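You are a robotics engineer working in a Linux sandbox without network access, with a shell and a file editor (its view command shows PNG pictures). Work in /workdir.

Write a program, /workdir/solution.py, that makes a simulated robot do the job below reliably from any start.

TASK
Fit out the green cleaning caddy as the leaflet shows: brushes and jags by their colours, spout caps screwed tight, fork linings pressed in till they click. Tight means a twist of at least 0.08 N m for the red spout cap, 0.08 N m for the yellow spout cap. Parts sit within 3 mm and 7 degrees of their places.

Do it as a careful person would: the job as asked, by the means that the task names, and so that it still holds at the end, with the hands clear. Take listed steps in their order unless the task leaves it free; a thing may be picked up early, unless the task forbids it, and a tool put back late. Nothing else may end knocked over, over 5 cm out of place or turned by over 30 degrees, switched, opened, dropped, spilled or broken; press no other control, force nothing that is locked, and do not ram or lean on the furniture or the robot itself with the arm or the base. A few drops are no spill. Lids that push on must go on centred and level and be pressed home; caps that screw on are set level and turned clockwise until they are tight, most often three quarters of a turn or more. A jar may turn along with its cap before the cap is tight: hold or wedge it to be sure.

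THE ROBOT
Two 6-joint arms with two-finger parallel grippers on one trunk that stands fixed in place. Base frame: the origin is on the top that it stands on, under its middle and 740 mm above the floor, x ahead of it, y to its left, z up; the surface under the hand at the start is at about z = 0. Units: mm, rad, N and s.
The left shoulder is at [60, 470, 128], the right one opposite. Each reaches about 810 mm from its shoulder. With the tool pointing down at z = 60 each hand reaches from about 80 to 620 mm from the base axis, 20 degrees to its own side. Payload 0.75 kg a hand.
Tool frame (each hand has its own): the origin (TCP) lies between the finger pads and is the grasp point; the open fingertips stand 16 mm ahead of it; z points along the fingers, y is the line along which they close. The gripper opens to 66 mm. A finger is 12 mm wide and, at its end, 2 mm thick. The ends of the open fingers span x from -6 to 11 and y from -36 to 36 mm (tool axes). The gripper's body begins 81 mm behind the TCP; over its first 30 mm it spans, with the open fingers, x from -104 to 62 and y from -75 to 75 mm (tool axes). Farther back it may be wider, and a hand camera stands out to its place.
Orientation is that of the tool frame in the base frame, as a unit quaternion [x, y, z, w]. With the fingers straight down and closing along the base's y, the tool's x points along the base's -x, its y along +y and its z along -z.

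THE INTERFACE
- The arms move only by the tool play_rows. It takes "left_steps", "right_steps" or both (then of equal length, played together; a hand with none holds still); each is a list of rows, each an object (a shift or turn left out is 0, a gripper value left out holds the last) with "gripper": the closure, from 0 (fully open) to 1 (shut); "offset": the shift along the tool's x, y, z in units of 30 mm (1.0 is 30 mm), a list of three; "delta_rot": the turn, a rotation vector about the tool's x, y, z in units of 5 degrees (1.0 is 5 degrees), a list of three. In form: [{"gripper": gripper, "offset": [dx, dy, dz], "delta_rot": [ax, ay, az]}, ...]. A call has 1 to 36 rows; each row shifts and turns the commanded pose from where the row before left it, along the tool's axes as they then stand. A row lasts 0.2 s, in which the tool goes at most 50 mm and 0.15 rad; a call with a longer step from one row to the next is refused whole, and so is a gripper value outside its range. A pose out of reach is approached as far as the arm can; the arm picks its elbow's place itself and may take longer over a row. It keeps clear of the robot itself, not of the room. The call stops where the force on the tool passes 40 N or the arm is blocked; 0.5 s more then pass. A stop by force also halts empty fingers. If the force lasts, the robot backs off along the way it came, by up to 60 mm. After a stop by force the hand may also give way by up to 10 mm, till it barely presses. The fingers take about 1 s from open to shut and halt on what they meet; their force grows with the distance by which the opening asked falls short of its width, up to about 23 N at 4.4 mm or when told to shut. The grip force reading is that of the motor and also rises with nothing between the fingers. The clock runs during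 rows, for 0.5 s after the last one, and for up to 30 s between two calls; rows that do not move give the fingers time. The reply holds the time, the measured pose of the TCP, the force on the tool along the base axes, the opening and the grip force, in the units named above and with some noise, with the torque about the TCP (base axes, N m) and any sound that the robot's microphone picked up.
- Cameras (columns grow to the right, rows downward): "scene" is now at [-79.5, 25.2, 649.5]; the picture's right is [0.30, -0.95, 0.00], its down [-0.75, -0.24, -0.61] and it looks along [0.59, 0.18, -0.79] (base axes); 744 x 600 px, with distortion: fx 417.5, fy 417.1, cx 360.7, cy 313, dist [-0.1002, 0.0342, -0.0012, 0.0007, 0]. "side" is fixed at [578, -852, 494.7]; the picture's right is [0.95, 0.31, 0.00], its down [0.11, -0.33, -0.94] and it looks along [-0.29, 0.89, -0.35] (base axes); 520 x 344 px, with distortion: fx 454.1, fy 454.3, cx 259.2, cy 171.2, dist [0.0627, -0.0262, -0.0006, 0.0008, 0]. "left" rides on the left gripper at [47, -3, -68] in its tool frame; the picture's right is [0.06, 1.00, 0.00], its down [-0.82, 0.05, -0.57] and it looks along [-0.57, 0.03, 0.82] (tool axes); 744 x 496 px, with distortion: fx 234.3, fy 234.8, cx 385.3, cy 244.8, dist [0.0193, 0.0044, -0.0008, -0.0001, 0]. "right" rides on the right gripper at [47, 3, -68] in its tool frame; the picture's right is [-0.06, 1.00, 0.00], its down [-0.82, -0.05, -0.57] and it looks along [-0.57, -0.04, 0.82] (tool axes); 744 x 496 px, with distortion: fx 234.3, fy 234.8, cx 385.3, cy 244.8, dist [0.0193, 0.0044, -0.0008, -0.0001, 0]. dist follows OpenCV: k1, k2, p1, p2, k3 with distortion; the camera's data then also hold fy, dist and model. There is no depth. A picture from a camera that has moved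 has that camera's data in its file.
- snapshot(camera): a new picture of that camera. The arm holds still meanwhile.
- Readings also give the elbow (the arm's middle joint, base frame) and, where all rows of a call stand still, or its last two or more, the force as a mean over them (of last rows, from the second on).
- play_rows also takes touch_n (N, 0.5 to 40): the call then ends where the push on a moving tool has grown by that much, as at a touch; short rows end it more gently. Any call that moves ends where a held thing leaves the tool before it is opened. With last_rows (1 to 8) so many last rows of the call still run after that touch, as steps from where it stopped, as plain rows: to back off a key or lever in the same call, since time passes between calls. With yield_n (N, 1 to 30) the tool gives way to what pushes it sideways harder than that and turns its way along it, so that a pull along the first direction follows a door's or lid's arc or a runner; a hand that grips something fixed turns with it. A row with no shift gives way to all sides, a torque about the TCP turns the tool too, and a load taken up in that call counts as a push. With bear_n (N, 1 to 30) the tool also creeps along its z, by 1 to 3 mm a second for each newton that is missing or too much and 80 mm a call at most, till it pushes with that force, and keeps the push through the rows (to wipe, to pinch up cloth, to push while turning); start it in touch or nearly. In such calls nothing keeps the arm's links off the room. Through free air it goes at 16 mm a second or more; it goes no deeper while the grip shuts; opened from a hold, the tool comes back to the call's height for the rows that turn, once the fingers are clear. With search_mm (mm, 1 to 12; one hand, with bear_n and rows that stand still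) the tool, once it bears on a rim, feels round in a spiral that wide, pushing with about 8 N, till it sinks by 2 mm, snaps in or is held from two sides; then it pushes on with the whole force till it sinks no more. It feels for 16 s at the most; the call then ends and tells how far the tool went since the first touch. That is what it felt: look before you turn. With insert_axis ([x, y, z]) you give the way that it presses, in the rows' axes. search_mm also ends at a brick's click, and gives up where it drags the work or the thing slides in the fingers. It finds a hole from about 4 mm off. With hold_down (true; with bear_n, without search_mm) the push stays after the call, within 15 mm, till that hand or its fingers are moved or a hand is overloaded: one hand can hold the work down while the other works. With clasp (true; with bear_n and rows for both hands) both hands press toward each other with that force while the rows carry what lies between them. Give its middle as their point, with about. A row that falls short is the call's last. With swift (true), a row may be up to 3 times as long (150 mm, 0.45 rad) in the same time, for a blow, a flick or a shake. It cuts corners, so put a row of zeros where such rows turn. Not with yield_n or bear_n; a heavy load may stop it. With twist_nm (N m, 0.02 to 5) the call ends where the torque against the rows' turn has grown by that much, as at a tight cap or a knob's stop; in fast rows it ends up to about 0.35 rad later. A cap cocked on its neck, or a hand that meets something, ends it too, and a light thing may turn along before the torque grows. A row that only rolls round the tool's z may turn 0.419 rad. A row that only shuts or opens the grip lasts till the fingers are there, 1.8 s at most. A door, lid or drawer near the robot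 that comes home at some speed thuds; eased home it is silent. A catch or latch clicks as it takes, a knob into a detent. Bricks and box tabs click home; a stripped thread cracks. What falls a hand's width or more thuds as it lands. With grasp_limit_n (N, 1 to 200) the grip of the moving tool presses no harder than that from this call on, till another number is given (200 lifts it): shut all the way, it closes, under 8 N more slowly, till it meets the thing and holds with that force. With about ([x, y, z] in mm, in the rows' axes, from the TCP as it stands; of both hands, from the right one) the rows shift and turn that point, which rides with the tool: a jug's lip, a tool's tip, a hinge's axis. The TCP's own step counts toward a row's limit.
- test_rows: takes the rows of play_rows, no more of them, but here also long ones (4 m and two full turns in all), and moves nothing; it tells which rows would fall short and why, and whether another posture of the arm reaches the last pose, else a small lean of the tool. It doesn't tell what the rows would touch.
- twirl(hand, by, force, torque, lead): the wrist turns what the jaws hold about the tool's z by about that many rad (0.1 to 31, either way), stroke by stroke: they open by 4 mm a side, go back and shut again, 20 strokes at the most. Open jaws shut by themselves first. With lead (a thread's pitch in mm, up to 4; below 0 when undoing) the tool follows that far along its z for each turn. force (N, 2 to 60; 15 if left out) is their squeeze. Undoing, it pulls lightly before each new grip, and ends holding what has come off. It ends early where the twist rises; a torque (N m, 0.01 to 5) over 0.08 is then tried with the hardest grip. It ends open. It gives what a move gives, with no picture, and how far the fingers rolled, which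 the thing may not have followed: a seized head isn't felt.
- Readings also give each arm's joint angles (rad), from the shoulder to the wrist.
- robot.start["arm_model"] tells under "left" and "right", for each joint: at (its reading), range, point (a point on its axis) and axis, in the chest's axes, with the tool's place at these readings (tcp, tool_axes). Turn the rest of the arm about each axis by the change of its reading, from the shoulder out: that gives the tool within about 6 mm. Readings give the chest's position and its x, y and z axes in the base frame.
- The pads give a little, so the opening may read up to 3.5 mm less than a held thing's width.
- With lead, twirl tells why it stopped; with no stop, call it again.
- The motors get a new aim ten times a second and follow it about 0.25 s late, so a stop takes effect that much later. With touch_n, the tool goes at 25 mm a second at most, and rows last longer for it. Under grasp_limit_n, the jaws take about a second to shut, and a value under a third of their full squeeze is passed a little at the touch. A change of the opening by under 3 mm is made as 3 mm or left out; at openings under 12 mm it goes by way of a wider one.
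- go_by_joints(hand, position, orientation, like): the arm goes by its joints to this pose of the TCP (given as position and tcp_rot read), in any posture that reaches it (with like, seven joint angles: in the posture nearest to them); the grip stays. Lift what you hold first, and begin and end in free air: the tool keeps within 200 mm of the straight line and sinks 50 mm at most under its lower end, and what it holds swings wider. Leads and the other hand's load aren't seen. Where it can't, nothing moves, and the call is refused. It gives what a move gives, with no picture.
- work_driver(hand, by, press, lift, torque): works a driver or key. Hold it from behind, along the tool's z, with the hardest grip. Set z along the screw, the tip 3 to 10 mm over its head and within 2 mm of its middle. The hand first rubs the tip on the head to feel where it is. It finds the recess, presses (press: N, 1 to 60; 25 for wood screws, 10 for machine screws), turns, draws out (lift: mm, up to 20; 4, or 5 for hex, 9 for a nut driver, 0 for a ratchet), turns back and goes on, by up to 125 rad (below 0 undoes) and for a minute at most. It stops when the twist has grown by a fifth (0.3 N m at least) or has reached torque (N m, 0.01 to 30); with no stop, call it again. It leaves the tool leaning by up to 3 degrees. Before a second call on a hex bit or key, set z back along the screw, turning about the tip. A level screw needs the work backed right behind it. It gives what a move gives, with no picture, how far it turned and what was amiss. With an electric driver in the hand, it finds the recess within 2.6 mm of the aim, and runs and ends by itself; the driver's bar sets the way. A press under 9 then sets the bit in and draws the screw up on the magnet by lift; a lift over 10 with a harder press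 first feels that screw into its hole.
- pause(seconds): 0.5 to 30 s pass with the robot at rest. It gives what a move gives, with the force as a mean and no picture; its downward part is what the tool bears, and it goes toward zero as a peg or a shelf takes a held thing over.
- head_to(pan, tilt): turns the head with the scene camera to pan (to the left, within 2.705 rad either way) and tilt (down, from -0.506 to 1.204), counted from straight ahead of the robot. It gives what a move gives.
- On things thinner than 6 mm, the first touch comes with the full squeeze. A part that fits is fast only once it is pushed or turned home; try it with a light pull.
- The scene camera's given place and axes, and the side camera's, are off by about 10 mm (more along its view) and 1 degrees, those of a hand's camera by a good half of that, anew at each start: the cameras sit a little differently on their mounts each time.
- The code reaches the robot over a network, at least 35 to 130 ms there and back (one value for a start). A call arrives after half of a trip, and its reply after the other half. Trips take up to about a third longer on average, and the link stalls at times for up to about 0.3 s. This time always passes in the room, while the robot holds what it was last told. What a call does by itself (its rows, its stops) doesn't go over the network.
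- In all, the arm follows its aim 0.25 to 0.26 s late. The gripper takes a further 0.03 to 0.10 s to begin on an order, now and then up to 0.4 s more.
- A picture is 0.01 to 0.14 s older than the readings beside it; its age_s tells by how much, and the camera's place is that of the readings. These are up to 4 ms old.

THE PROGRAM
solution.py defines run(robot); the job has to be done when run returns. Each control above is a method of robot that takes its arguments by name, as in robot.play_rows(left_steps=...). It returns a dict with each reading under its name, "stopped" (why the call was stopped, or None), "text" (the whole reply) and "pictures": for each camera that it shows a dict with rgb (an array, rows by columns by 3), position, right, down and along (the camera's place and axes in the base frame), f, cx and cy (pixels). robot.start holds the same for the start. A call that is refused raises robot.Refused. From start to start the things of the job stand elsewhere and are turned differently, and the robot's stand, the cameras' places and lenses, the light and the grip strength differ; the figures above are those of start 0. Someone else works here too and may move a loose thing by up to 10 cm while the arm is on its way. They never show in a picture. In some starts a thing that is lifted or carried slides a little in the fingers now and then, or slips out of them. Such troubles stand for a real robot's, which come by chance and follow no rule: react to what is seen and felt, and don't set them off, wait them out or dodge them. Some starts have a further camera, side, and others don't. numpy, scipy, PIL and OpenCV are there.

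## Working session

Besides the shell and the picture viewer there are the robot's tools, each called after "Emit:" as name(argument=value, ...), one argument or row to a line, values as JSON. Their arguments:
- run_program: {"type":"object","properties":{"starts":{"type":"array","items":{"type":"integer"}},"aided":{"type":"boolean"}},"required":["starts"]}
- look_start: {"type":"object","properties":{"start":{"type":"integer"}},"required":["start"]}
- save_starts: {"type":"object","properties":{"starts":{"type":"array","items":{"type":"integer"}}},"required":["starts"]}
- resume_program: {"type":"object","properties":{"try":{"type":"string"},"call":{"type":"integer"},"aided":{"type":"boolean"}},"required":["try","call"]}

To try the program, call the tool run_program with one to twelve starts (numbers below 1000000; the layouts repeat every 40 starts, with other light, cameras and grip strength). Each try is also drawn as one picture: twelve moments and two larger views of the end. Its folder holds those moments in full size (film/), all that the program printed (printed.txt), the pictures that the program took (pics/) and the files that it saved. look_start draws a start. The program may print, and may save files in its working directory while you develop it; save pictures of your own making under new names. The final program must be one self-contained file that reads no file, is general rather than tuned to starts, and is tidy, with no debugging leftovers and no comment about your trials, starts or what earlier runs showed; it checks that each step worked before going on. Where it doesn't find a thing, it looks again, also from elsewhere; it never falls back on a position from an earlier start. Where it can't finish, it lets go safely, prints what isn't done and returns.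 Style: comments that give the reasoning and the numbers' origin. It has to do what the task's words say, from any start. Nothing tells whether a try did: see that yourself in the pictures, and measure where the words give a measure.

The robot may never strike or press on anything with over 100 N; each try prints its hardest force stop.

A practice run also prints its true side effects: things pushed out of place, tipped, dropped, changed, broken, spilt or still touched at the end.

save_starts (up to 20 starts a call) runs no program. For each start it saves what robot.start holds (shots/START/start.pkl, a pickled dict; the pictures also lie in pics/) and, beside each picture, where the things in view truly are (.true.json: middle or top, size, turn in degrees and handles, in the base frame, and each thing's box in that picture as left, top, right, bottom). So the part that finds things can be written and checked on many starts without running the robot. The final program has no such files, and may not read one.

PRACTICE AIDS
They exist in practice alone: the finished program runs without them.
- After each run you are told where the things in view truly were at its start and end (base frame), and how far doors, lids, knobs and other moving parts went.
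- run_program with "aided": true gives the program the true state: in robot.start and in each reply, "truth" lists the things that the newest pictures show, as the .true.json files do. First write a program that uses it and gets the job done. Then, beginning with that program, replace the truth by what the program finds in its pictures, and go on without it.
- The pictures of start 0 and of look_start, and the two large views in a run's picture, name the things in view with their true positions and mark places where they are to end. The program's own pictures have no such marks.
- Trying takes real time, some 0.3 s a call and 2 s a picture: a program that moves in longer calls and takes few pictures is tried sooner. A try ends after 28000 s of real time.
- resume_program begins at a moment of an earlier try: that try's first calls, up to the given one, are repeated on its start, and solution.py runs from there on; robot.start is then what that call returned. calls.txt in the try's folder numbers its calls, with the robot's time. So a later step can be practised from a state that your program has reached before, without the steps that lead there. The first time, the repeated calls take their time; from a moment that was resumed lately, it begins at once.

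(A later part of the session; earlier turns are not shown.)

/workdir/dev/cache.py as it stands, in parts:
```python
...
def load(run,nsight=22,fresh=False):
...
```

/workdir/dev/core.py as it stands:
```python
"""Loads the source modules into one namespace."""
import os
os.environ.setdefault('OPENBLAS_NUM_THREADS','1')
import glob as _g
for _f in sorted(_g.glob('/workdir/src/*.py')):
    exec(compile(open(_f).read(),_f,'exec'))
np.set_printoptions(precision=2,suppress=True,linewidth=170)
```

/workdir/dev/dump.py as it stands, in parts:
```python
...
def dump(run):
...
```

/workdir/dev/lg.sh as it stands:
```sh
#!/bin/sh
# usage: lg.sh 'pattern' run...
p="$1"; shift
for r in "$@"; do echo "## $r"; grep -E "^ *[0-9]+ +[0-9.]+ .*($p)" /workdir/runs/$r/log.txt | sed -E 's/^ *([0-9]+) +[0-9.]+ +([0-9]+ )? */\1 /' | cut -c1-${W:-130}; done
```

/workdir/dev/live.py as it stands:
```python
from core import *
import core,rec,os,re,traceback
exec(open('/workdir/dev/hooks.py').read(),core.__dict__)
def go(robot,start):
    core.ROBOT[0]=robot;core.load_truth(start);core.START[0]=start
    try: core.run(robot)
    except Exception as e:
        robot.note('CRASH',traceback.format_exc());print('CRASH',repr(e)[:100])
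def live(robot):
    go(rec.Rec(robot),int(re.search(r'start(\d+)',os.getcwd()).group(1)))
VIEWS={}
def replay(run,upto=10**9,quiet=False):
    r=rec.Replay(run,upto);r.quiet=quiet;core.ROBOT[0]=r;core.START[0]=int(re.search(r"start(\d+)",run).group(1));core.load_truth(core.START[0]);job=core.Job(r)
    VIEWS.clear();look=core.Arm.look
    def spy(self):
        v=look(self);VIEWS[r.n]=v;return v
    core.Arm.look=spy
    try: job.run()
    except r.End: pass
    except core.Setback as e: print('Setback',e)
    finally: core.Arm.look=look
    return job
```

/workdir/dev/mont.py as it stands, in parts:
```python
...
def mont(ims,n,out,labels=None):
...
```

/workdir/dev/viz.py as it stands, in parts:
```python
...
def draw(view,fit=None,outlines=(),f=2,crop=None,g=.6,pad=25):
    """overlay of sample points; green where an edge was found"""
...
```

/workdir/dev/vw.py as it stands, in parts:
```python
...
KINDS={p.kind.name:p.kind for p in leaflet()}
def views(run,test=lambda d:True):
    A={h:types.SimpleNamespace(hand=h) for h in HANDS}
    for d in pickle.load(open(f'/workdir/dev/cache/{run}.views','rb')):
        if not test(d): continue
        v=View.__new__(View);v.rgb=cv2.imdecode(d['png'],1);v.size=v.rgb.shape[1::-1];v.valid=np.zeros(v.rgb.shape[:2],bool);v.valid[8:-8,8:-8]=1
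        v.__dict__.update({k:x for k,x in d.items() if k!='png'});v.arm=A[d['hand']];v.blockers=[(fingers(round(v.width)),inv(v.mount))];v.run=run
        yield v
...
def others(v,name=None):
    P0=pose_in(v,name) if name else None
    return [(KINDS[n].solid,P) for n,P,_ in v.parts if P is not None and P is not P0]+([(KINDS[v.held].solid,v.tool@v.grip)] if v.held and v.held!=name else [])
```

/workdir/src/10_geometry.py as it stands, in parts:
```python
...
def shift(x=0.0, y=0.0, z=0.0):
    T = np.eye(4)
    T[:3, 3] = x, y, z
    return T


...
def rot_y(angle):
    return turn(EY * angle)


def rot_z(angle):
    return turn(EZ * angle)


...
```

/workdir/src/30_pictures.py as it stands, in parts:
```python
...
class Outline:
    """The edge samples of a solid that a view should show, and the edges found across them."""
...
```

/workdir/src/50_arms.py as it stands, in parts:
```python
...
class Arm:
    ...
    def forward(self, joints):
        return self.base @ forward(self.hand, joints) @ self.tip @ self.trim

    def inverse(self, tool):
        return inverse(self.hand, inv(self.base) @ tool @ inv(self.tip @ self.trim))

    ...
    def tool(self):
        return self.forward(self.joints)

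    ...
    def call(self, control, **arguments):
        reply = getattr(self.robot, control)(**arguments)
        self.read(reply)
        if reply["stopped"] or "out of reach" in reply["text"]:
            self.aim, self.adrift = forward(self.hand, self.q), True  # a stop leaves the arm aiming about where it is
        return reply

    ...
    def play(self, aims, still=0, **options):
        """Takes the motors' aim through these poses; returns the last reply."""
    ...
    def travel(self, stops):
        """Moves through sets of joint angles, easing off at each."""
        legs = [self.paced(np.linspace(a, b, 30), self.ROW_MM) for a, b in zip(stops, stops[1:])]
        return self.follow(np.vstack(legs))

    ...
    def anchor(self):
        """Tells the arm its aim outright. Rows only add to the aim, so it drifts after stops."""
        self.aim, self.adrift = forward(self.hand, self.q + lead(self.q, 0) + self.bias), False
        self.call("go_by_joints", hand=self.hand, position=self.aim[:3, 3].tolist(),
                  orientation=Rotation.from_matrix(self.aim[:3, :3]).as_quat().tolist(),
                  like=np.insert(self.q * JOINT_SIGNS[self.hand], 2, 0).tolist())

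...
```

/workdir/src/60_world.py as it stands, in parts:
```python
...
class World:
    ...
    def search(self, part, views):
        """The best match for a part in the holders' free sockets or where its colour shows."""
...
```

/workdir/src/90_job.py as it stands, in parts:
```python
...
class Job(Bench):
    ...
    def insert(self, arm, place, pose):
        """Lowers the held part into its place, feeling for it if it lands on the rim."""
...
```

View /workdir/start0/pics/000_scene.png

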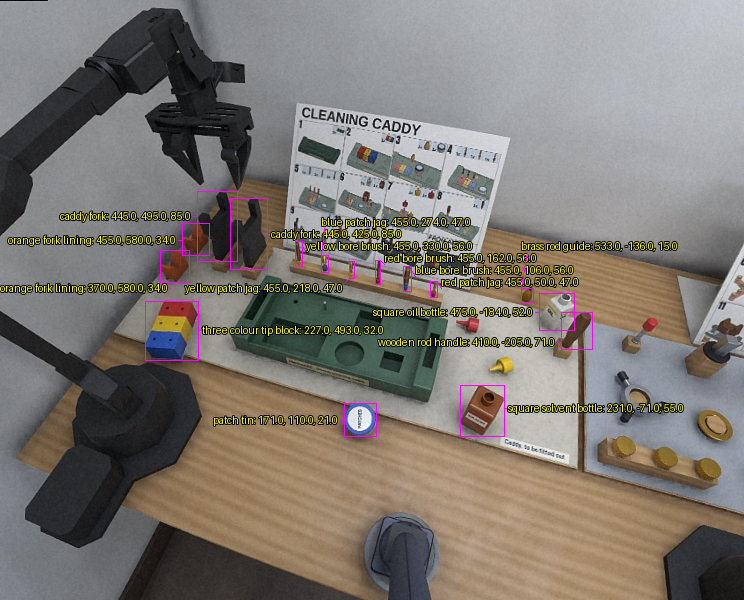

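```bash
cd /workdir && W=95 dev/lg.sh '=====|over 1.5|landed|search|seated' 012_start0 012_start4 012_start9 012_start31 012_start32 | sed -E 's/(search \[[^]]*\]).*/\1/' | grep -v STOP
```

```text
## 012_start0
74 ===== tip block
93 over 1.5 [0.1 0.6 12.9 | 0.3 -0.1 -0.0]
95 landed [0.6 0.1 -2.4 | 0.2 0.0 0.2] [ 0.9 -0.5 -0.1]
96 seated [-0.6 0.2 -2.7 | 0.3 0.1 0.1] [ 0.9 -0.5 -0.1]
101 ===== brass guide
176 over 1.5 [0.3 -0.2 22.7 | -0.1 -0.2 0.0]
178 landed [-0.5 -0.4 17.5 | 0.1 0.2 -0.0] [ 0.6 -0.8 -1.2]
179 search [1.7 -1.0 -2.0 | -0.1 0.7 0.0]
181 seated [-6.2 -0.6 -0.5 | -0.3 11.6 -0.0] [ 1.6 -0.9 -2.4]
186 ===== patch tin
211 over 1.5 [-0.7 0.9 13.4 | 0.3 0.2 0.0]
213 landed [1.4 0.1 -1.3 | 0.0 -0.2 0.0] [ 0.2 -1.5  1.4]
214 seated [0.4 0.0 -0.8 | 0.2 0.3 -0.0] [ 0.2 -1.5  1.4]
219 ===== red jag
241 over 1.5 [0.0 1.1 15.0 | 0.3 -0.1 -0.0]
243 landed [-0.2 -0.0 14.3 | 0.1 -0.1 -0.0] [-0.2 -1.5 -0.9]
244 search [-1.6 2.3 -2.4 | -0.6 -1.1 0.0]
246 seated [-1.1 1.6 0.7 | 1.9 -0.6 -0.0] [ 2.3 -1.   0.2]
251 ===== blue brush
273 over 1.5 [1.4 -1.5 18.1 | -0.4 -0.4 0.0]
275 landed [1.6 -2.4 13.7 | -0.9 -0.8 0.0] [ 0.4 -1.2  1.8]
276 search [7.8 -1.9 10.3 | -1.3 -1.3 0.0]
278 seated [3.3 -9.4 13.5 | -19.0 7.4 0.1] [-1.4  0.7  3.8]
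285 over 1.5 [-0.7 -0.2 14.9 | -0.0 0.3 0.0]
287 landed [-0.0 0.6 1.4 | -0.0 -0.1 -0.0] [-0.3  0.6 -0.4]
288 seated [-1.0 -2.9 -5.1 | 0.3 0.4 0.0] [-0.3  0.6 -0.4]
## 012_start4
74 ===== tip block
94 over 1.5 [-0.2 1.0 14.0 | 0.1 0.0 0.1]
96 landed [-0.8 0.3 9.9 | 0.3 -0.0 -0.1] [ 0.3 -0.6 -2.3]
97 search [-1.0 0.7 -4.5 | 0.1 -0.7 -0.5]
99 seated [0.5 1.5 -4.3 | 0.7 -1.4 -0.7] [-0.8  3.5  1.1]
112 ===== brass guide
133 over 1.5 [0.3 -0.5 21.7 | -0.1 -0.1 -0.0]
135 landed [-0.9 0.8 20.2 | 0.1 0.3 0.0] [-1.1  1.  -1.9]
136 search [-0.0 1.0 -0.4 | -0.1 1.0 -0.0]
138 seated [0.4 0.5 -0.4 | 0.2 1.4 0.0] [-0.1  0.1  0.9]
143 ===== patch tin
167 over 1.5 [0.2 -0.2 14.3 | -0.1 0.0 0.0]
169 landed [-0.4 1.6 9.9 | 0.2 0.2 -0.0] [-0.4  1.9  0.6]
170 search [1.0 2.0 -1.7 | -1.2 -0.1 0.0]
172 seated [0.5 1.1 -1.5 | -1.1 0.2 0.0] [-0.8  1.9 -0.2]
177 ===== yellow jag
177 ===== red brush
## 012_start9
74 ===== tip block
97 over 1.5 [0.2 -0.5 13.0 | -0.3 -0.1 -0.1]
99 landed [0.3 -0.5 -1.8 | 0.2 0.1 0.2] [ 0.4 -1.4  0.5]
100 seated [-0.2 0.7 -2.2 | 0.4 0.3 0.0] [ 0.4 -1.4  0.5]
105 ===== brass guide
126 over 1.5 [-0.9 0.1 21.1 | 0.3 0.3 0.0]
128 landed [-0.9 0.1 0.9 | 0.1 0.4 0.0] [-0.3  0.4  2.3]
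129 seated [-0.6 -0.2 1.4 | 0.5 -0.2 0.0] [-0.3  0.4  2.3]
134 ===== patch tin
157 over 1.5 [0.4 1.0 14.4 | 0.2 -0.2 -0.0]
159 landed [-0.4 0.4 -2.3 | -0.0 0.1 -0.0] [ 0.2 -0.6  2.5]
160 seated [-0.6 0.7 -1.6 | -0.4 0.3 -0.0] [ 0.2 -0.6  2.5]
165 ===== blue jag
186 over 1.5 [-0.2 0.4 16.3 | -0.0 -0.1 -0.0]
188 landed [0.9 -1.2 2.3 | -0.3 -0.2 -0.0] [-0.4 -0.1  0.9]
189 seated [0.3 0.1 2.3 | 0.3 -0.4 -0.0] [-0.4 -0.1  0.9]
194 ===== yellow brush
215 over 1.5 [1.2 -0.4 18.4 | -0.3 -0.2 0.0]
217 landed [3.1 -4.4 17.4 | -1.0 -1.0 0.0] [-2.  -0.1  4.5]
218 search [4.2 -5.6 4.1 | -1.4 -1.6 0.0]
220 seated [2.8 -2.8 -8.4 | -2.1 -3.0 0.0] [-0.3  0.4  4.5]
## 012_start31
74 ===== rod handle
106 over 1.5 [1.3 -0.2 21.1 | 0.1 -0.3 0.0]
108 landed [0.9 0.7 -2.3 | -0.0 -0.1 0.0] [0.4 0.  1.6]
109 seated [1.5 1.3 -2.0 | 0.6 0.3 0.0] [0.4 0.  1.6]
114 ===== left fork
136 over 1.5 [-0.8 -1.2 40.6 | -0.1 0.2 -0.1]
138 landed [-0.7 -0.0 -0.5 | 0.0 0.2 0.2] [-0.1 -1.8  0.9]
139 seated [-0.6 0.3 -0.5 | -0.0 0.2 0.2] [-0.1 -1.8  0.9]
144 ===== right fork
166 over 1.5 [-0.9 0.2 41.5 | -0.1 0.0 -0.0]
168 landed [0.0 0.1 -1.2 | -0.2 -0.2 0.0] [ 0.7 -0.2  0.6]
169 seated [0.3 0.2 -1.5 | -0.2 -0.3 -0.0] [ 0.7 -0.2  0.6]
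174 ===== left lining
222 over 1.5 [-0.6 1.0 41.7 | 0.1 0.1 0.1]
224 landed [0.8 0.5 31.7 | 0.1 -0.1 0.2] [1.  0.4 2.9]
225 search [4.4 0.5 1.9 | 1.6 -0.9 -0.0]
227 seated [0.3 0.1 3.0 | 1.7 0.8 -0.3] [-1.3 -0.7  1.8]
233 ===== right lining
## 012_start32
74 ===== rod handle
95 over 1.5 [-0.1 0.2 20.1 | -0.2 0.1 -0.0]
97 landed [0.3 1.2 -1.7 | 0.0 -0.1 0.0] [ 0.8 -1.3  1.1]
98 seated [0.8 1.2 -2.4 | -0.0 -0.1 -0.0] [ 0.8 -1.3  1.1]
103 ===== left fork
124 over 1.5 [0.3 0.2 42.1 | 0.1 -0.1 0.1]
126 landed [-0.4 0.0 -1.3 | -0.4 -0.1 0.1] [-0.6  0.   1.3]
127 seated [-1.3 0.2 -1.6 | -0.4 0.1 0.4] [-0.6  0.   1.3]
132 ===== right fork
152 over 1.5 [-0.5 1.2 39.7 | 0.2 0.2 -0.1]
154 landed [-0.7 0.5 -0.7 | 0.3 -0.0 0.1] [-2.1  3.2 -2.9]
155 seated [-0.9 0.5 -1.5 | 0.3 0.1 0.1] [-2.1  3.2 -2.9]
160 ===== left lining
209 over 1.5 [0.1 -1.0 41.9 | -0.1 -0.1 -0.0]
211 landed [0.8 1.0 1.3 | -0.2 -0.3 0.2] [-1.6  0.2  0.3]
212 seated [-1.0 0.4 2.1 | 0.4 0.1 -0.2] [-1.6  0.2  0.3]
218 ===== right lining
267 over 1.5 [-0.6 -0.0 42.3 | -0.0 0.1 0.0]
269 landed [-0.0 -0.9 30.5 | -0.3 -0.1 0.0] [ 1.3 -0.3  2.2]
270 search [4.6 -2.2 -1.1 | -0.8 -1.2 -0.1]
272 seated [3.9 -2.2 -1.2 | -0.9 -1.1 -0.2] [ 0.8 -3.9  2.9]
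```

```bash
cd /workdir && cat dev/tr3.py dev/rec.py; grep -nE "red jag|blue brush" runs/012_start0/log.txt | head; sed -n '/===== red jag/,/===== blue brush/p' runs/012_start0/log.txt | cut -c1-170 | tail -42
```

```text
"""commanded step and read step per call"""
from core import *
import rec,sys
run,a,b=sys.argv[1],int(sys.argv[2]),int(sys.argv[3]);hand=sys.argv[4] if len(sys.argv)>4 else 'left'
last=None;cmd=None
for n,(name,args,r) in enumerate(rec.records(run)):
    if not isinstance(r,dict) or hand+'_position' not in r: continue
    T=pose_of(r[hand+'_position'],r[hand+'_tcp_rot'])
    if name=='go_by_joints' and args['hand']==hand: cmd=pose_of(args['position'],args['orientation'])
    if cmd is None: cmd=T
    c0=cmd;rows=args.get(hand+'_steps',[]) if name=='play_rows' else []
    for row in rows: cmd=cmd@step(np.r_[np.multiply(row.get('offset',[0]*3),30),np.multiply(row.get('delta_rot',[0]*3),5*DEG)])
    if a<=n<=b: print(n,name[:6],len(rows),'%.1f'%r['t'],'cmd',difference(cmd,c0)[:3].round(1),'read',difference(T,last)[:3].round(1),'lead',difference(cmd,T)[:3].round(1),'F',r[hand+'_contact_force'],'w',r[hand+'_grip_width'],(r['stopped'] or '')[:30],[k for k in args if 'steps' not in k and name=='play_rows'])
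    if r['stopped']: cmd=T
    last=T
    if n>b: break
"""Recording wrapper round the robot, and a replay of such a record."""
import pickle,time,os,json,glob,numpy as np,cv2
class Rec:
    def __init__(s,robot):
        s._r=robot;s.Refused=robot.Refused;s.start=robot.start;s.n=0;s.f=open('rec.pkl','wb');s.log=open('log.txt','w');s.t=robot.start.get('t',0);s.truth=robot.start.get('truth')
        s._put(('start',{},robot.start))
    def _put(s,x):
        n,a,r=x
        if isinstance(r,dict):
            r=dict(r);r['pictures']={c:{**p,'rgb':cv2.imencode('.png',np.ascontiguousarray(p['rgb']),[cv2.IMWRITE_PNG_COMPRESSION,1])[1]} for c,p in r.get('pictures',{}).items()}
        pickle.dump((n,a,r),s.f);s.f.flush()
    def note(s,*a): print('%4d %6.1f'%(s.n,s.t),*a,file=s.log,flush=True)
    def __getattr__(s,name):
        def f(**a):
            s.n+=1
            try: r=getattr(s._r,name)(**a)
            except s.Refused as e:
                s._put((name,a,str(e)));s.note('REFUSED',name,e);raise
            s._put((name,a,r));s.t=r.get('t',s.t);s.truth=r.get('truth',s.truth)
            if r.get('stopped'): s.note('STOP',name,r['stopped'])
            return r
        return f
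def records(run):
    f=open(run if '/' in run else f'/workdir/runs/{run}/rec.pkl','rb')
    while True:
        try: n,a,r=pickle.load(f)
        except EOFError: return
        yield n,a,r
def decode(r):
    if isinstance(r,dict):
        for p in r['pictures'].values(): p['rgb']=cv2.imdecode(p['rgb'],1)
    return r
class Replay:
    class Refused(Exception): pass
    class End(BaseException): pass
    def __init__(s,run,upto=10**9):
        s.g=records(run);s.start=decode(next(s.g)[2]);s.n=0;s.t=0;s.truth=s.start.get('truth');s.upto=upto;s.quiet=False
    def note(s,*a):
        if not s.quiet: print('%4d %6.1f'%(s.n,s.t),*a)
    def __getattr__(s,name):
        def f(**a):
            s.n+=1
            x=next(s.g,None)
            if x is None or s.n>s.upto: raise s.End()
            if x[0]!=name: print('diverged at',s.n,name,x[0]);raise s.End()
            if isinstance(x[2],str): raise s.Refused(x[2])
            r=decode(x[2]);s.t=r.get('t',s.t);s.truth=r.get('truth',s.truth)
            if r.get('stopped'): s.note('STOP',name,r['stopped'])
            return r
        return f
9:  74   87.6     8   detect blue brush 0.82 (454.2,106.6,55.4 t0.2 a-34 y-1.6) err -0.8,0.6,-0.6 t0
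10:  74   87.6     9   detect red jag 0.67 (452.6,48.3,47.2 t0.9 a19 y1.8) err -2.4,-1.7,0.2 t0
161: 219  301.7    31 ===== red jag
164: 223  308.4    32   confirm red jag 0.76 (454.1,50.4,46.7 t0.3 a-131 y4.2) err -0.9,0.4,-0.3 t0
169: 229  314.9    32   confirm red jag 0.75 (454.6,49.6,46.2 t2.4 a-30 y11.1) err -0.4,-0.4,-0.8 t0
195: 251  354.6    33 ===== blue brush
198: 255  362.3    33   confirm blue brush 0.85 (454.1,104.9,57.9 t1.8 a-134 y2.3) err -0.9,-1.1,1.9 t0
203: 261  369.4    34   confirm blue brush 0.78 (454.6,105.0,59.0 t2.2 a-158 y2.0) err -0.4,-1.0,3.0 t0
 219  301.7    31 ===== red jag
 219  301.7    32 pick left 2.6 (454.4,41.7,54.5 t14.4 a-31 y-28.8) (0, 0, 22.5) 23.4 False
 223  308.4    32   trim 0.74 63 [ 0.34  1.03 -0.95] [0.03 0.38 1.25] -0.48
 223  308.4    32   confirm red jag 0.76 (454.1,50.4,46.7 t0.3 a-131 y4.2) err -0.9,0.4,-0.3 t0
 223  308.4    32   together 3 0.73 (454.4,50.3,46.1 t0.5 a-63 y3.7) err -0.6,0.3,-0.9 t0
 223  308.4    32 pick left 1.9 (456.1,43.5,53.5 t14.6 a-25 y-27.0) (0, 0, 22.5) 23.4 False
 228  314.9    32   at part [-0.5 0.7 -0.1 | -0.1 -0.1 -0.1]
 229  314.9    32   trim 0.88 59 [0.27 1.58 0.25] [0.04 0.12 0.43] 0.21
 229  314.9    32   confirm red jag 0.75 (454.6,49.6,46.2 t2.4 a-30 y11.1) err -0.4,-0.4,-0.8 t0
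 229  314.9    32   together 3 0.79 (453.6,50.1,47.4 t0.6 a-33 y-3.9) err -1.4,0.1,0.4 t0
 229  314.9    32   shifted [0.2 -0.4 -1.3 | 0.2 0.2 -0.1]
 232  318.6    32   shut 8.2 of 9.4 [0.5 -0.5 -0.3 | 0.2 -0.2 -0.0]
 234  320.8    32 carry True (267.3,295.7,46.9 t1.1 a-73 y-75.5) (267.5,295.1,82.4 t14.0 a-75 y-75.5)
 237  324.6    32   trim 0.87 330 [-0.18 -0.52  0.72] [0.28 0.11 0.07] -0.03
 237  324.6    32   grip 0.75 0.76 [-0.4 0.1 0.0 | 0.1 -1.8 -0.0] [-0.4 0.0 0.2 | 0.0 -2.3 -0.0]
 237  324.6    32   host 0.99 75 [-0.19 -1.45  0.75] [-0.94  0.13 -0.37]
 239  327.2    32   over 6 [1.0 -0.7 21.0 | -0.0 -0.0 0.0]
 240  328.3    32   over 3.5 [-0.0 -0.5 17.6 | -0.2 -0.0 0.0]
 241  329.3    32   over 1.5 [0.0 1.1 15.0 | 0.3 -0.1 -0.0]
 243  330.9 STOP play_rows stopped in row 4 (left hand): the force on the tool changed by as much as was asked; the commanded pose now lies on the row's line, as far alon
 243  330.9    32   landed [-0.2 -0.0 14.3 | 0.1 -0.1 -0.0] [-0.2 -1.5 -0.9]
 244  349.3    32   search [-1.6 2.3 -2.4 | -0.6 -1.1 0.0] ]
left joints allow a turn about the tool's z of: [2.269, -3.84]
the left tool went since the first touch: [-2.7, 1.9, -4.0]
chest position: [0.1, 0.2, 128.1]
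chest axes: [[1.0, 0.0, 0.0], [0.0, 1.0, 0.0001], [0.0, -0.0001, 1.0]]
head pan, tilt: [0.304, 0.909]
 246  350.2    33   trim 0.85 308 [-0.1  -0.34 -0.39] [ 0.19  0.   -0.12] 0.45
 246  350.2    33   grip 0.83 0.82 [-1.1 -0.0 -1.4 | -0.2 1.7 0.1] [-0.8 -0.0 -2.0 | -0.2 1.5 0.1]
 246  350.2    33   host 0.98 55 [ 0.25 -0.56  0.42] [-0.73 -0.18 -0.3 ]
 246  350.2    33   seated [-1.1 1.6 0.7 | 1.9 -0.6 -0.0] [ 2.3 -1.   0.2]
 248  352.5    33   released [0.5 -0.5 -0.2 | 0.0 -0.0 0.1]
 251  354.6    33   trim 0.89 383 [ 0.12 -0.59  0.59] [ 0.31  0.24 -0.06] 0.17
 251  354.6    33   inspect 0.89 [-0.8 1.9 0.4 | 1.3 -0.4 -2.9] (262.0,301.1,75.9 t0.7 a-99 y-77.6) err 0.0,0.1,-1.1 t0
 251  354.6    33 ===== blue brush
```

```bash
cd /workdir && cat solution.py && cat > dev/x1.py <<'E'
from core import *
import core,rec,re,os,pickle
def note(*a): pass
core.note=note
def run(robot):
    s=int(re.search(r'start(\d+)',os.getcwd()).group(1))
    robot=rec.Rec(robot);arm=Arm(robot,'left');rng=np.random.default_rng(s)
    P=[shift(280,270,230)@rot_z(-1)@DOWN,shift(310,0,230)@DOWN,shift(330,120,240)@rot_z(.5)@DOWN@rot_y(.3)][s%3]
    arm.anchor();arm.travel([arm.joints,arm.inverse(P)]);arm.anchor()
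    a=inverse('left',arm.aim);a0=a.copy();out=[]
    for k in range(90):
        if k<45: a=a0+0.6*(a-a0)+rng.normal(size=6)*[.004,.009,.007,.004,.005,.004]
        else: a=a+np.where((k//9)%2,1,-1)*np.array([1,1.5,1.5,1,1,1])*(.0012 if k%9>1 else .003)*[1,-1,1,-1,1,1]
        arm.play([forward('left',a)],still=0)
        q1=arm.q.copy()
        if k%5==0: arm.call('pause',seconds=1.5)
        out.append((a.copy(),q1,arm.q.copy(),arm.force.copy()))
    pickle.dump(out,open('x1.pkl','wb'))
E
cp solution.py dev/solution_live.py; cat > solution.py <<'E'
import sys
sys.path.insert(0,'/workdir/dev')
def run(robot):
    import x1
    x1.run(robot)
E
```

```text
import sys
sys.path.insert(0,'/workdir/dev')
import live
def run(robot): live.live(robot)
```

Emit:
run_program(
  starts=[0,1,2],
  aided=true,
)

```text
start 0: the program ran to its end; ended at 121 s after 112 calls; force stops 0; side effects: none; picture: runs/013_start0/film.png
truly, at the start (base frame, mm): caddy fork middle [445.0, 425.0, 85.0], turned -90.0 degrees; caddy fork middle [445.0, 495.0, 85.0], turned -90.0 degrees; three colour tip block middle [227.0, 493.0, 32.0], turned -166.0 degrees; red bore brush middle [455.0, 162.0, 56.0], turned -90.0 degrees; yellow bore brush middle [455.0, 330.0, 56.0], turned -90.0 degrees; blue bore brush middle [455.0, 106.0, 56.0], turned -90.0 degrees; red patch jag middle [455.0, 50.0, 47.0], turned -90.0 degrees; yellow patch jag middle [455.0, 218.0, 47.0], turned -90.0 degrees; blue patch jag middle [455.0, 274.0, 47.0], turned -90.0 degrees; square solvent bottle middle [231.0, -71.0, 55.0], turned -107.0 degrees; square oil bottle middle [475.0, -184.0, 52.0], turned -140.0 degrees; patch tin middle [171.0, 110.0, 21.0], turned 17.0 degrees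; wooden rod handle middle [410.0, -205.0, 71.0], turned -90.0 degrees; brass rod guide middle [533.0, -136.0, 15.0], turned -124.0 degrees; orange fork lining middle [455.0, 580.0, 34.0], turned -90.0 degrees; orange fork lining middle [370.0, 580.0, 34.0], turned -90.0 degrees
truly, at the end (base frame, mm): caddy fork middle [445.0, 425.0, 85.0], turned -90.0 degrees; caddy fork middle [445.0, 495.0, 85.0], turned -90.0 degrees; three colour tip block middle [227.0, 493.0, 32.0], turned -166.0 degrees; red bore brush middle [455.0, 162.0, 56.0], turned -90.0 degrees; yellow bore brush middle [455.0, 330.0, 56.0], turned -90.0 degrees; blue bore brush middle [455.0, 106.0, 56.0], turned -90.0 degrees; red patch jag middle [455.0, 50.0, 47.0], turned -90.0 degrees; yellow patch jag middle [455.0, 218.0, 47.0], turned -90.0 degrees; blue patch jag middle [455.0, 274.0, 47.0], turned -90.0 degrees; square solvent bottle middle [231.0, -71.0, 55.0], turned -107.0 degrees; square oil bottle middle [475.0, -184.0, 52.0], turned -140.0 degrees; patch tin middle [171.0, 110.0, 21.0], turned 17.0 degrees; wooden rod handle middle [410.0, -205.0, 71.0], turned -90.0 degrees; brass rod guide middle [533.0, -136.0, 15.0], turned -124.0 degrees; orange fork lining middle [455.0, 580.0, 34.0], turned -90.0 degrees; orange fork lining middle [370.0, 580.0, 34.0], turned -90.0 degrees

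start 1: the program crashed; ended at 1 s after 1 calls; force stops 0; side effects: none; picture: runs/013_start1/film.png
truly, at the start (base frame, mm): caddy fork middle [445.0, 425.0, 85.0], turned -90.0 degrees; caddy fork middle [445.0, 495.0, 85.0], turned -90.0 degrees; three colour tip block middle [271.0, 579.0, 32.0], turned 8.0 degrees; red bore brush middle [455.0, 162.0, 56.0], turned -90.0 degrees; yellow bore brush middle [455.0, 330.0, 56.0], turned -90.0 degrees; blue bore brush middle [455.0, 106.0, 56.0], turned -90.0 degrees; red patch jag middle [455.0, 50.0, 47.0], turned -90.0 degrees; yellow patch jag middle [455.0, 218.0, 47.0], turned -90.0 degrees; blue patch jag middle [455.0, 274.0, 47.0], turned -90.0 degrees; square solvent bottle middle [446.0, -69.0, 55.0], turned 20.0 degrees; square oil bottle middle [600.0, -129.0, 17.0], turned -8.0 degrees; patch tin middle [209.0, -72.0, 27.0], turned -18.0 degrees; wooden rod handle middle [410.0, -205.0, 71.0], turned -90.0 degrees; brass rod guide middle [326.0, -163.0, 27.0], turned -84.0 degrees; orange fork lining middle [488.0, 573.0, 25.0], turned 41.0 degrees; orange fork lining middle [383.0, 561.0, 25.0], turned 103.0 degrees
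truly, at the end (base frame, mm): caddy fork middle [445.0, 425.0, 85.0], turned -90.0 degrees; caddy fork middle [445.0, 495.0, 85.0], turned -90.0 degrees; three colour tip block middle [271.0, 579.0, 32.0], turned 8.0 degrees; red bore brush middle [455.0, 162.0, 56.0], turned -90.0 degrees; yellow bore brush middle [455.0, 330.0, 56.0], turned -90.0 degrees; blue bore brush middle [455.0, 106.0, 56.0], turned -90.0 degrees; red patch jag middle [455.0, 50.0, 47.0], turned -90.0 degrees; yellow patch jag middle [455.0, 218.0, 47.0], turned -90.0 degrees; blue patch jag middle [455.0, 274.0, 47.0], turned -90.0 degrees; square solvent bottle middle [446.0, -69.0, 55.0], turned 20.0 degrees; square oil bottle middle [600.0, -129.0, 17.0], turned -8.0 degrees; patch tin middle [209.0, -72.0, 27.0], turned -18.0 degrees; wooden rod handle middle [410.0, -205.0, 71.0], turned -90.0 degrees; brass rod guide middle [326.0, -163.0, 27.0], turned -84.0 degrees; orange fork lining middle [488.0, 573.0, 25.0], turned 41.0 degrees; orange fork lining middle [383.0, 561.0, 25.0], turned 103.0 degrees
Traceback (most recent call last):
  File "solution.py", line 5, in run
    x1.run(robot)
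    ~~~~~~^^^^^^^
  File "/workdir/dev/x1.py", line 9, in run
    arm.anchor();arm.travel([arm.joints,arm.inverse(P)]);arm.anchor()
                 ~~~~~~~~~~^^^^^^^^^^^^^^^^^^^^^^^^^^^^^
  File "/workdir/src/50_arms.py", line 140, in travel
    legs = [self.paced(np.linspace(a, b, 30), self.ROW_MM) for a, b in zip(stops, stops[1:])]
            ~~~~~~~~~~^^^^^^^^^^^^^^^^^^^^^^^^^^^^^^^^^^^^
  File "/workdir/src/50_arms.py", line 126, in paced
    count = int(np.ceil(run[-1] + min(2, run[-1])))
ValueError: cannot convert float NaN to integer

start 2: the program ran to its end; ended at 109 s after 112 calls; force stops 0; side effects: none; picture: runs/013_start2/film.png
truly, at the start (base frame, mm): caddy fork middle [445.0, 425.0, 85.0], turned -90.0 degrees; caddy fork middle [445.0, 495.0, 85.0], turned -90.0 degrees; three colour tip block middle [250.0, 522.0, 32.0], turned -25.0 degrees; red bore brush middle [455.0, 162.0, 56.0], turned -90.0 degrees; yellow bore brush middle [455.0, 330.0, 56.0], turned -90.0 degrees; blue bore brush middle [455.0, 106.0, 56.0], turned -90.0 degrees; red patch jag middle [455.0, 50.0, 47.0], turned -90.0 degrees; yellow patch jag middle [455.0, 218.0, 47.0], turned -90.0 degrees; blue patch jag middle [455.0, 274.0, 47.0], turned -90.0 degrees; square solvent bottle middle [480.0, -13.0, 55.0], turned 94.0 degrees; square oil bottle middle [196.0, -91.0, 52.0], turned 173.0 degrees; patch tin middle [476.0, -163.0, 27.0], turned 45.0 degrees; wooden rod handle middle [410.0, -205.0, 71.0], turned -90.0 degrees; brass rod guide middle [206.0, 27.0, 27.0], turned -168.0 degrees; orange fork lining middle [514.0, 559.0, 22.0], turned 0.0 degrees; orange fork lining middle [351.0, 520.0, 25.0], turned 138.0 degrees
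truly, at the end (base frame, mm): caddy fork middle [445.0, 425.0, 85.0], turned -90.0 degrees; caddy fork middle [445.0, 495.0, 85.0], turned -90.0 degrees; three colour tip block middle [250.0, 522.0, 32.0], turned -25.0 degrees; red bore brush middle [455.0, 162.0, 56.0], turned -90.0 degrees; yellow bore brush middle [455.0, 330.0, 56.0], turned -90.0 degrees; blue bore brush middle [455.0, 106.0, 56.0], turned -90.0 degrees; red patch jag middle [455.0, 50.0, 47.0], turned -90.0 degrees; yellow patch jag middle [455.0, 218.0, 47.0], turned -90.0 degrees; blue patch jag middle [455.0, 274.0, 47.0], turned -90.0 degrees; square solvent bottle middle [480.0, -13.0, 55.0], turned 94.0 degrees; square oil bottle middle [196.0, -91.0, 52.0], turned 173.0 degrees; patch tin middle [476.0, -163.0, 27.0], turned 45.0 degrees; wooden rod handle middle [410.0, -205.0, 71.0], turned -90.0 degrees; brass rod guide middle [206.0, 27.0, 27.0], turned -168.0 degrees; orange fork lining middle [514.0, 559.0, 22.0], turned 0.0 degrees; orange fork lining middle [351.0, 520.0, 25.0], turned 138.0 degrees
```

```bash
cd /workdir && cp dev/solution_live.py solution.py && cat > dev/x1a.py <<'E'
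from core import *
import pickle
for r in('013_start0',):
    o=pickle.load(open(f'/workdir/runs/{r}/x1.pkl','rb'));a,q1,q2,F=map(np.array,zip(*o))
    print(r,'q',q1[0]);print('creep',(1000*(q2-q1))[::5].std(0))
    for k in list(range(1,22))+list(range(45,75)):
        print(k,' | '.join('%5.1f %5.1f %5.1f'%(1000*(a[k,j]-a[k-1,j]),1000*(q1[k,j]-q2[k-1,j]),1000*(a[k,j]-q1[k,j])) for j in range(6)))
E
cd dev && python3 x1a.py
```

```text
013_start0 q [-0.73 -0.2   1.79 -0.    1.56  0.27]
creep [1.06 0.68 1.18 1.22 1.11 0.78]
1   5.0   4.7   0.4 |   9.0   0.2  -1.4 |  -6.7   0.2  -8.4 |  -5.2  -4.3  -0.4 |  -2.0  -1.7  -3.8 |  -0.4  -1.5   1.0
2 -11.5  -3.2  -7.8 |  -5.1   0.6  -7.1 |  -7.8  -0.0 -16.2 |  -1.0  -2.6   1.2 |  -0.8  -0.6  -4.0 |  -1.7   1.9  -2.5
3   4.0  -1.7  -2.1 |   8.3   3.7  -2.5 |   3.1  -0.6 -12.4 |   7.8   8.9   0.1 |  -1.1  -1.7  -3.5 |   1.7  -2.0   1.1
4   4.4  -0.2   2.5 |  -3.6   0.9  -7.0 |  -2.4  -0.6 -14.3 |  -4.5  -0.1  -4.3 |   0.4  -0.2  -2.9 |   0.5  -0.0   1.7
5  -5.0   1.7  -4.3 |  -4.9   0.5 -12.3 |   2.6  -0.8 -10.8 |   3.2  -2.0   0.8 |   3.6  -1.2   1.9 |   0.8   2.3   0.2
6  -1.6  -3.7  -2.2 |  -2.2  -1.2 -13.0 |   8.2   0.3  -2.6 |   5.7   7.4  -0.9 |  -5.2  -0.5  -3.0 |   5.1   3.9   1.4
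7   7.0   3.8   1.1 |   6.9   0.2  -6.3 |   1.3   1.8  -3.2 |  -3.8  -3.3  -1.4 |  10.5   6.8   0.7 |   4.9   5.0   1.3
8   6.1   5.3   1.8 |   8.9   6.9  -4.3 |   1.4   0.2  -1.9 |  -5.9  -4.0  -3.2 |  -1.0   0.2  -0.5 |  -2.3   1.6  -2.6
9  -8.7  -5.6  -1.3 |  -2.9   0.3  -7.5 |   1.4   0.4  -1.0 |   4.1   1.8  -0.9 |  -6.5  -0.0  -7.1 |  -6.7  -6.7  -2.5
10  -1.8  -0.3  -2.8 | -15.8  -5.6 -17.7 |  10.0  10.7  -1.7 |  -2.3  -0.4  -2.8 |   3.7  -1.4  -2.0 |  -2.4  -2.0  -2.8
11   7.0   0.0   5.1 |  12.9  -0.2  -4.3 |  -1.8   1.0  -5.4 |  -8.2  -4.8  -6.7 |   0.8  -0.8   0.6 |   2.3  -2.1   1.8
12   1.9   4.6   2.3 |  -9.7  -0.6 -13.5 |   7.3   2.3  -0.5 |  -1.4  -5.0  -3.1 |  -3.1   0.4  -2.8 |   2.4   4.2   0.1
13  -2.7   0.1  -0.4 |  17.8   3.9   0.4 |  -7.1   1.4  -8.9 |   1.9  -0.1  -1.1 |  -0.4  -2.2  -1.1 |  -6.7  -1.9  -4.7
14  -6.9  -4.7  -2.7 |  -1.7   1.6  -2.9 |  -1.5  -0.3 -10.1 |   8.9   8.1  -0.3 |  -2.1   0.1  -3.4 |   7.1  -0.1   2.5
15  -0.2  -0.7  -2.1 |   7.5  10.7  -6.2 |  -8.0  -6.3 -11.8 |  -2.8  -0.2  -2.9 |   3.7   1.9  -1.6 |   1.6   3.1   1.0
16   1.7  -0.2   0.8 | -15.0  -2.1 -19.1 | -11.2  -6.5 -16.2 |  -4.3  -0.5  -6.6 |   3.5   0.4   1.8 |   0.8  -1.3   4.5
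17  -0.3  -0.4   0.9 | -13.4 -12.8 -19.7 |   8.8  -0.6  -6.7 |  -2.1  -2.1  -6.6 |  -4.0   1.3  -3.5 |  -1.0  -0.1   3.6
18  -8.5   0.2  -7.7 |   5.1  -1.9 -12.7 |  -4.9  -0.0 -11.6 |   4.3  -3.9   1.6 |   0.8   0.1  -2.8 |  -2.3   4.9  -3.6
19   6.7  -3.5   2.5 |  -7.2  -5.8 -14.1 |  11.1   4.0  -4.5 |   5.0   5.4   1.2 |   5.1   0.2   2.1 |   2.5  -3.1   2.0
20   4.4   7.3  -0.4 |  10.1  -1.5  -2.5 |  -2.8   0.5  -7.8 |  -5.6  -3.9  -0.5 |  -1.8   1.2  -1.0 |  -6.2   0.0  -4.2
21  -6.2  -3.8  -3.2 |   0.8   1.9  -4.4 |  -6.2  -0.7 -14.0 |  -1.8  -0.2  -0.7 |  -5.6   0.3  -6.6 |   0.4  -4.3   0.4
45   3.0  -0.1   4.2 |  -4.5   0.1 -11.7 |   4.5   1.0  -3.8 |  -3.0  -0.1  -4.3 |   3.0   0.1   0.2 |   3.0   2.1   2.3
46   3.0   6.8   0.3 |  -4.5   0.2 -15.9 |   4.5   0.5  -1.5 |  -3.0  -5.9  -1.4 |   3.0   0.1   4.8 |   3.0   7.4  -2.1
47   1.2   0.2   1.3 |  -1.8  -2.0 -15.7 |   1.8   3.8  -3.5 |  -1.2   0.0  -2.6 |   1.2  -0.1   6.1 |   1.2   0.0  -0.9
48   1.2  -0.2   2.7 |  -1.8  -3.4 -14.0 |   1.8   2.6  -4.3 |  -1.2  -0.2  -3.6 |   1.2  -0.2   7.4 |   1.2  -0.4   0.7
49   1.2   0.3   3.7 |  -1.8   0.4 -16.2 |   1.8  -0.4  -2.1 |  -1.2   0.3  -5.0 |   1.2   6.5   2.2 |   1.2   2.0  -0.1
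50   1.2   0.1   4.7 |  -1.8   0.1 -18.1 |   1.8   0.3  -0.6 |  -1.2   0.0  -6.2 |   1.2   0.4   2.9 |   1.2   0.0   1.0
51   1.2  -0.2   6.1 |  -1.8  -0.8 -18.4 |   1.8   0.8  -1.2 |  -1.2  -0.2  -7.2 |   1.2   1.8   2.4 |   1.2  -0.0   2.3
52   1.2   1.4   5.9 |  -1.8  -3.7 -16.5 |   1.8   2.3  -1.7 |  -1.2  -0.1  -8.3 |   1.2  -0.1   3.7 |   1.2   0.3   3.2
53   1.2   5.2   1.9 |  -1.8  -1.8 -16.5 |   1.8   4.3  -4.2 |  -1.2  -5.0  -4.5 |   1.2   0.2   4.8 |   1.2   6.7  -2.3
54  -3.0   0.0  -1.1 |   4.5  -0.2 -11.8 |  -4.5   0.0  -8.7 |   3.0   0.0  -1.5 |  -3.0   0.2   1.6 |  -3.0   0.0  -5.3
55  -3.0  -0.2  -3.9 |   4.5  -0.1  -7.2 |  -4.5  -0.1 -13.1 |   3.0   0.1   1.4 |  -3.0   0.0  -1.5 |  -3.0  -1.6  -6.6
56  -1.2  -3.1  -1.8 |   1.8  -0.1  -5.6 |  -1.8  -0.2 -13.4 |   1.2   5.2  -2.1 |  -1.2  -0.1  -2.9 |  -1.2  -5.0  -2.8
57  -1.2  -1.2  -1.9 |   1.8   0.0  -3.8 |  -1.8  -0.2 -15.0 |   1.2   0.3  -1.2 |  -1.2  -0.1  -4.0 |  -1.2  -0.2  -3.8
58  -1.2   0.0  -3.1 |   1.8   0.1  -2.1 |  -1.8  -1.3 -15.4 |   1.2  -0.2   0.2 |  -1.2  -2.0  -3.2 |  -1.2   0.0  -5.0
59  -1.2  -0.2  -4.1 |   1.8   4.2  -4.6 |  -1.8  -1.9 -15.3 |   1.2   0.2   1.2 |  -1.2  -0.1  -4.4 |  -1.2  -0.0  -6.1
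60  -1.2  -0.0  -5.3 |   1.8   0.5  -3.3 |  -1.8  -1.4 -15.7 |   1.2  -0.0   2.4 |  -1.2   0.2  -5.8 |  -1.2  -0.0  -7.3
61  -1.2  -2.3  -4.1 |   1.8   0.5  -1.8 |  -1.8  -0.8 -15.9 |   1.2   5.4  -1.8 |  -1.2  -2.7  -3.8 |  -1.2  -3.7  -4.8
62  -1.2  -2.6  -2.7 |   1.8   1.8  -1.9 |  -1.8  -0.4 -17.3 |   1.2   0.4  -1.1 |  -1.2   0.1  -5.0 |  -1.2  -2.1  -3.9
63   3.0  -0.0   0.3 |  -4.5  -0.3  -6.1 |   4.5  -0.4 -12.4 |  -3.0   0.1  -4.1 |   3.0  -0.3  -1.7 |   3.0  -0.0  -0.9
64   3.0   0.1   3.3 |  -4.5   0.1 -10.7 |   4.5  -0.1  -7.8 |  -3.0   0.1  -7.2 |   3.0  -0.1   1.4 |   3.0   0.0   2.1
65   1.2   3.0   1.5 |  -1.8   0.0 -12.5 |   1.8   0.0  -6.0 |  -1.2  -6.0  -2.4 |   1.2   0.1   2.5 |   1.2   4.2  -0.9
66   1.2   0.4   2.3 |  -1.8  -0.0 -14.3 |   1.8   0.2  -4.6 |  -1.2   0.0  -4.0 |   1.2   0.1   3.5 |   1.2   1.7  -1.4
67   1.2   0.0   3.5 |  -1.8  -0.1 -15.9 |   1.8   0.1  -2.9 |  -1.2   0.0  -5.2 |   1.2   0.1   4.5 |   1.2   0.0  -0.2
68   1.2  -0.3   5.0 |  -1.8  -0.1 -17.6 |   1.8   3.0  -4.1 |  -1.2  -0.8  -5.7 |   1.2  -0.3   6.0 |   1.2  -0.1   1.1
69   1.2   0.0   6.2 |  -1.8  -2.6 -16.8 |   1.8   0.7  -3.1 |  -1.2   0.0  -6.9 |   1.2   0.1   7.2 |   1.2   0.0   2.3
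70   1.2   6.0   1.4 |  -1.8  -3.0 -15.6 |   1.8   1.3  -2.6 |  -1.2  -4.6  -3.5 |   1.2   1.2   7.2 |   1.2   5.2  -1.7
71   1.2   0.3   2.3 |  -1.8  -1.5 -15.0 |   1.8   0.2  -2.7 |  -1.2  -0.2  -4.4 |   1.2   0.9   7.0 |   1.2   0.1  -0.6
72  -3.0   0.2  -0.9 |   4.5  -0.3 -10.2 |  -4.5   1.4  -8.7 |   3.0  -0.1  -1.2 |  -3.0   0.0   3.9 |  -3.0  -0.3  -3.3
73  -3.0   0.0  -3.9 |   4.5   0.0  -5.7 |  -4.5   0.0 -13.2 |   3.0   0.0   1.8 |  -3.0   0.0   0.9 |  -3.0   0.0  -6.3
74  -1.2  -0.1  -5.0 |   1.8  -0.0  -3.8 |  -1.8  -0.2 -14.8 |   1.2  -0.1   3.1 |  -1.2  -0.0  -0.2 |  -1.2  -0.0  -7.5
```

```bash
cd /workdir && cat dev/dump.py dev/vw.py dev/g1.py dev/viz.py dev/mont.py; ls dev/cache runs/012_start37/pics | head -60
```

```text
"""replays a run and stores each later view with what was known then"""
import live,core,pickle,sys,cv2,numpy as np
def dump(run):
    out=[];look=core.Bench.look
    def spy(self,arm,about=()):
        v=look(self,arm,about)
        if self.world.surveyed:
            out.append(dict(k=self.robot.n,hand=arm.hand,png=cv2.imencode('.png',v.rgb)[1],f=v.f,centre=v.centre,camera=v.camera,q=v.q,tool=arm.tool,width=arm.width,mount=arm.mount,trim=arm.trim,
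              held=arm.held and arm.held.kind.name,grip=arm.grip,about=[p.kind.name for p in about],parts=[(p.kind.name,p.pose,p.place and p.place.name) for p in self.world.parts],caddy=self.world.caddy,truth=self.robot.truth))
        return v
    core.Bench.look=spy
    try: live.replay(run,quiet=True)
    finally: core.Bench.look=look
    pickle.dump(out,open(f'/workdir/dev/cache/{run}.views','wb'));print(run,len(out))
for r in sys.argv[1:]: dump(r)
from viz import *
import types
KINDS={p.kind.name:p.kind for p in leaflet()}
def views(run,test=lambda d:True):
    A={h:types.SimpleNamespace(hand=h) for h in HANDS}
    for d in pickle.load(open(f'/workdir/dev/cache/{run}.views','rb')):
        if not test(d): continue
        v=View.__new__(View);v.rgb=cv2.imdecode(d['png'],1);v.size=v.rgb.shape[1::-1];v.valid=np.zeros(v.rgb.shape[:2],bool);v.valid[8:-8,8:-8]=1
        v.__dict__.update({k:x for k,x in d.items() if k!='png'});v.arm=A[d['hand']];v.blockers=[(fingers(round(v.width)),inv(v.mount))];v.run=run
        yield v
def pose_in(v,name):
    if v.held==name: return v.tool@v.grip
    L=[P for n,P,_ in v.parts if n==name and P is not None]
    return min(L,key=lambda P:np.linalg.norm(P[:3,3]-v.tool[:3,3])) if L else None
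def others(v,name=None):
    P0=pose_in(v,name) if name else None
    return [(KINDS[n].solid,P) for n,P,_ in v.parts if P is not None and P is not P0]+([(KINDS[v.held].solid,v.tool@v.grip)] if v.held and v.held!=name else [])
from vw import *
ims=[];L=[]
name=sys.argv[1];K=KINDS[name];C=[]
for run in sys.argv[2:]:
    for v in views('012_start'+run,lambda d:name in d['about'] or d['held']==name):
        P=pose_in(v,name)
        if P is None: continue
        c=apply(P,K.solid.centre);side=abs(unit(v.eye-c)@P[:3,2]);C.append((side+np.linalg.norm(v.eye-c)/600,v,P))
for s,v,P in sorted(C,key=lambda c:c[0])[:10]:
    fit=fit_freely([v],K.solid,P,(1,1,1,.02,.02,.02),others(v,name)+[(CADDY,v.caddy)]);ims.append(draw(v,fit,f=300,crop='auto',pad=12));L.append('%s %d %.2f'%(v.run[9:],v.k,fit.support))
mont(ims,5,'a',L)
from core import *
from mont import *
def draw(view,fit=None,outlines=(),f=2,crop=None,g=.6,pad=25):
    """overlay of sample points; green where an edge was found"""
    pts=[];k=0
    if fit is not None:
        for o in fit.outlines.values():
            if o.view is view: pts+=[(p,h) for p,h in zip(view.project(apply(fit.pose,o.points)),fit.hits[k:k+len(o.uv)])]
            k+=len(o.uv)
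    for o in outlines: pts+=[(p,-1) for p in o.uv]
    x0,y0,x1,y1=0,0,*view.size
    if crop=='auto' and pts:
        P=np.array([p for p,h in pts]);c=(P.min(0)+P.max(0))/2;r=(P.max(0)-P.min(0)).max()/2+pad
        crop=(c[0]-r,c[1]-r,c[0]+r,c[1]+r)
    if crop is not None and crop!='auto': x0,y0,x1,y1=crop
    if f>30: f=f/(x1-x0)
    M=np.array([[f,0,-x0*f],[0,f,-y0*f]],float)
    im=cv2.warpAffine(gam(view.rgb,g),M,(int(round((x1-x0)*f)),int(round((y1-y0)*f))),flags=cv2.INTER_CUBIC)
    for p,h in pts:
        c=(0,255,255) if h<0 else (0,255,0) if h>.2 else (255,0,0)
        cv2.circle(im,tuple(np.round((p-(x0,y0))*f*16).astype(int)),14,c,-1,cv2.LINE_AA,4)
    return im
def ortho(v,O,a,b,ra,rb,s,grid=10,g=.55,lab=2):
    """picture laid on the plane O+u*a+w*b; u runs right, w runs up"""
    u=np.arange(ra[0],ra[1],1/s);w=np.arange(rb[1],rb[0],-1/s)
    P=np.asarray(O,float)+u[None,:,None]*np.asarray(a)+w[:,None,None]*np.asarray(b);uv=v.project(P).astype(np.float32)
    im=cv2.remap(gam(v.rgb,g),uv[...,0],uv[...,1],cv2.INTER_CUBIC);o=im.copy()
    for k in range(int(np.ceil(ra[0]/grid)),int(ra[1]/grid)+1):
        x=int(round((k*grid-ra[0])*s));cv2.line(o,(x,0),(x,len(w)),(0,255,255) if k else (255,0,0))
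        if k%lab==0: cv2.putText(im,'%g'%(k*grid),(x-8,10),0,.35,(0,0,255));cv2.putText(o,'%g'%(k*grid),(x-8,10),0,.35,(0,0,255))
    for k in range(int(np.ceil(rb[0]/grid)),int(rb[1]/grid)+1):
        y=int(round((rb[1]-k*grid)*s));cv2.line(o,(0,y),(len(u),y),(0,255,255) if k else (255,0,0))
        if k%lab==0: cv2.putText(im,'%g'%(k*grid),(0,y+3),0,.35,(0,0,255));cv2.putText(o,'%g'%(k*grid),(0,y+3),0,.35,(0,0,255))
    return cv2.addWeighted(im,.7,o,.3,0)
import cv2,numpy as np,pickle,sys
def load(run): return pickle.load(open(f'/workdir/runs/{run}/log.pkl','rb'))
def mont(ims,n,out,labels=None):
    H=max(i.shape[0] for i in ims);W=max(i.shape[1] for i in ims)
    o=[]
    for k,i in enumerate(ims):
        c=np.zeros((H,W,3),np.uint8);c[:i.shape[0],:i.shape[1]]=i
        if labels is not None: cv2.putText(c,str(labels[k]),(3,16),0,.55,(255,255,0),2)
        o.append(c)
    while len(o)%n: o.append(o[0]*0)
    cv2.imwrite('/workdir/pics/'+out+'.png',np.vstack([np.hstack(o[i:i+n]) for i in range(0,len(o),n)])[...,::-1])
def gam(im,g=.7): return (255*(im/255.)**g).astype(np.uint8)
dev/cache:
011_start12.pkl
011_start13.pkl
011_start16.pkl
011_start17.pkl
011_start27.pkl
011_start3.pkl
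011_start30.pkl
011_start38.pkl
012_start0.views
012_start15.views
012_start20.views
012_start31.views
012_start32.views
012_start37.views
012_start4.views
012_start5.views
012_start9.views

runs/012_start37/pics:
000_left.json
000_left.png
000_right.json
000_right.png
000_scene.json
000_scene.png
000_side.json
000_side.png
008_left.json
008_left.png
012_left.json
012_left.png
015_left.json
015_left.png
019_left.json
019_left.png
022_left.json
022_left.png
025_left.json
025_left.png
031_right.json
031_right.png
035_right.json
035_right.png
038_right.json
038_right.png
042_right.json
042_right.png
045_right.json
045_right.png
049_right.json
049_right.png
052_right.json
052_right.png
056_right.json
056_right.png
059_right.json
059_right.png
065_left.json
065_left.png
```

```bash
cd /workdir/dev && cat > g2.py <<'E'
from vw import *
ims=[];L=[]
for a in sys.argv[1:]:
    run,ks=a.split(':');ks=list(map(int,ks.split(',')))
    for v in views('012_start'+run,lambda d:d['k'] in ks):
        o=[Outline(v,CADDY,v.caddy,others(v))]+([Outline(v,KINDS[v.held].solid,v.tool@v.grip)] if v.held else [])
        ims.append(draw(v,outlines=o,f=1,crop=(72,0,672,400),g=.55));L.append('%s %d'%(run,v.k))
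mont(ims,2,'a',L)
E
python3 g2.py 37:92,101,181,213,222,175
```

```text
(no output)
```

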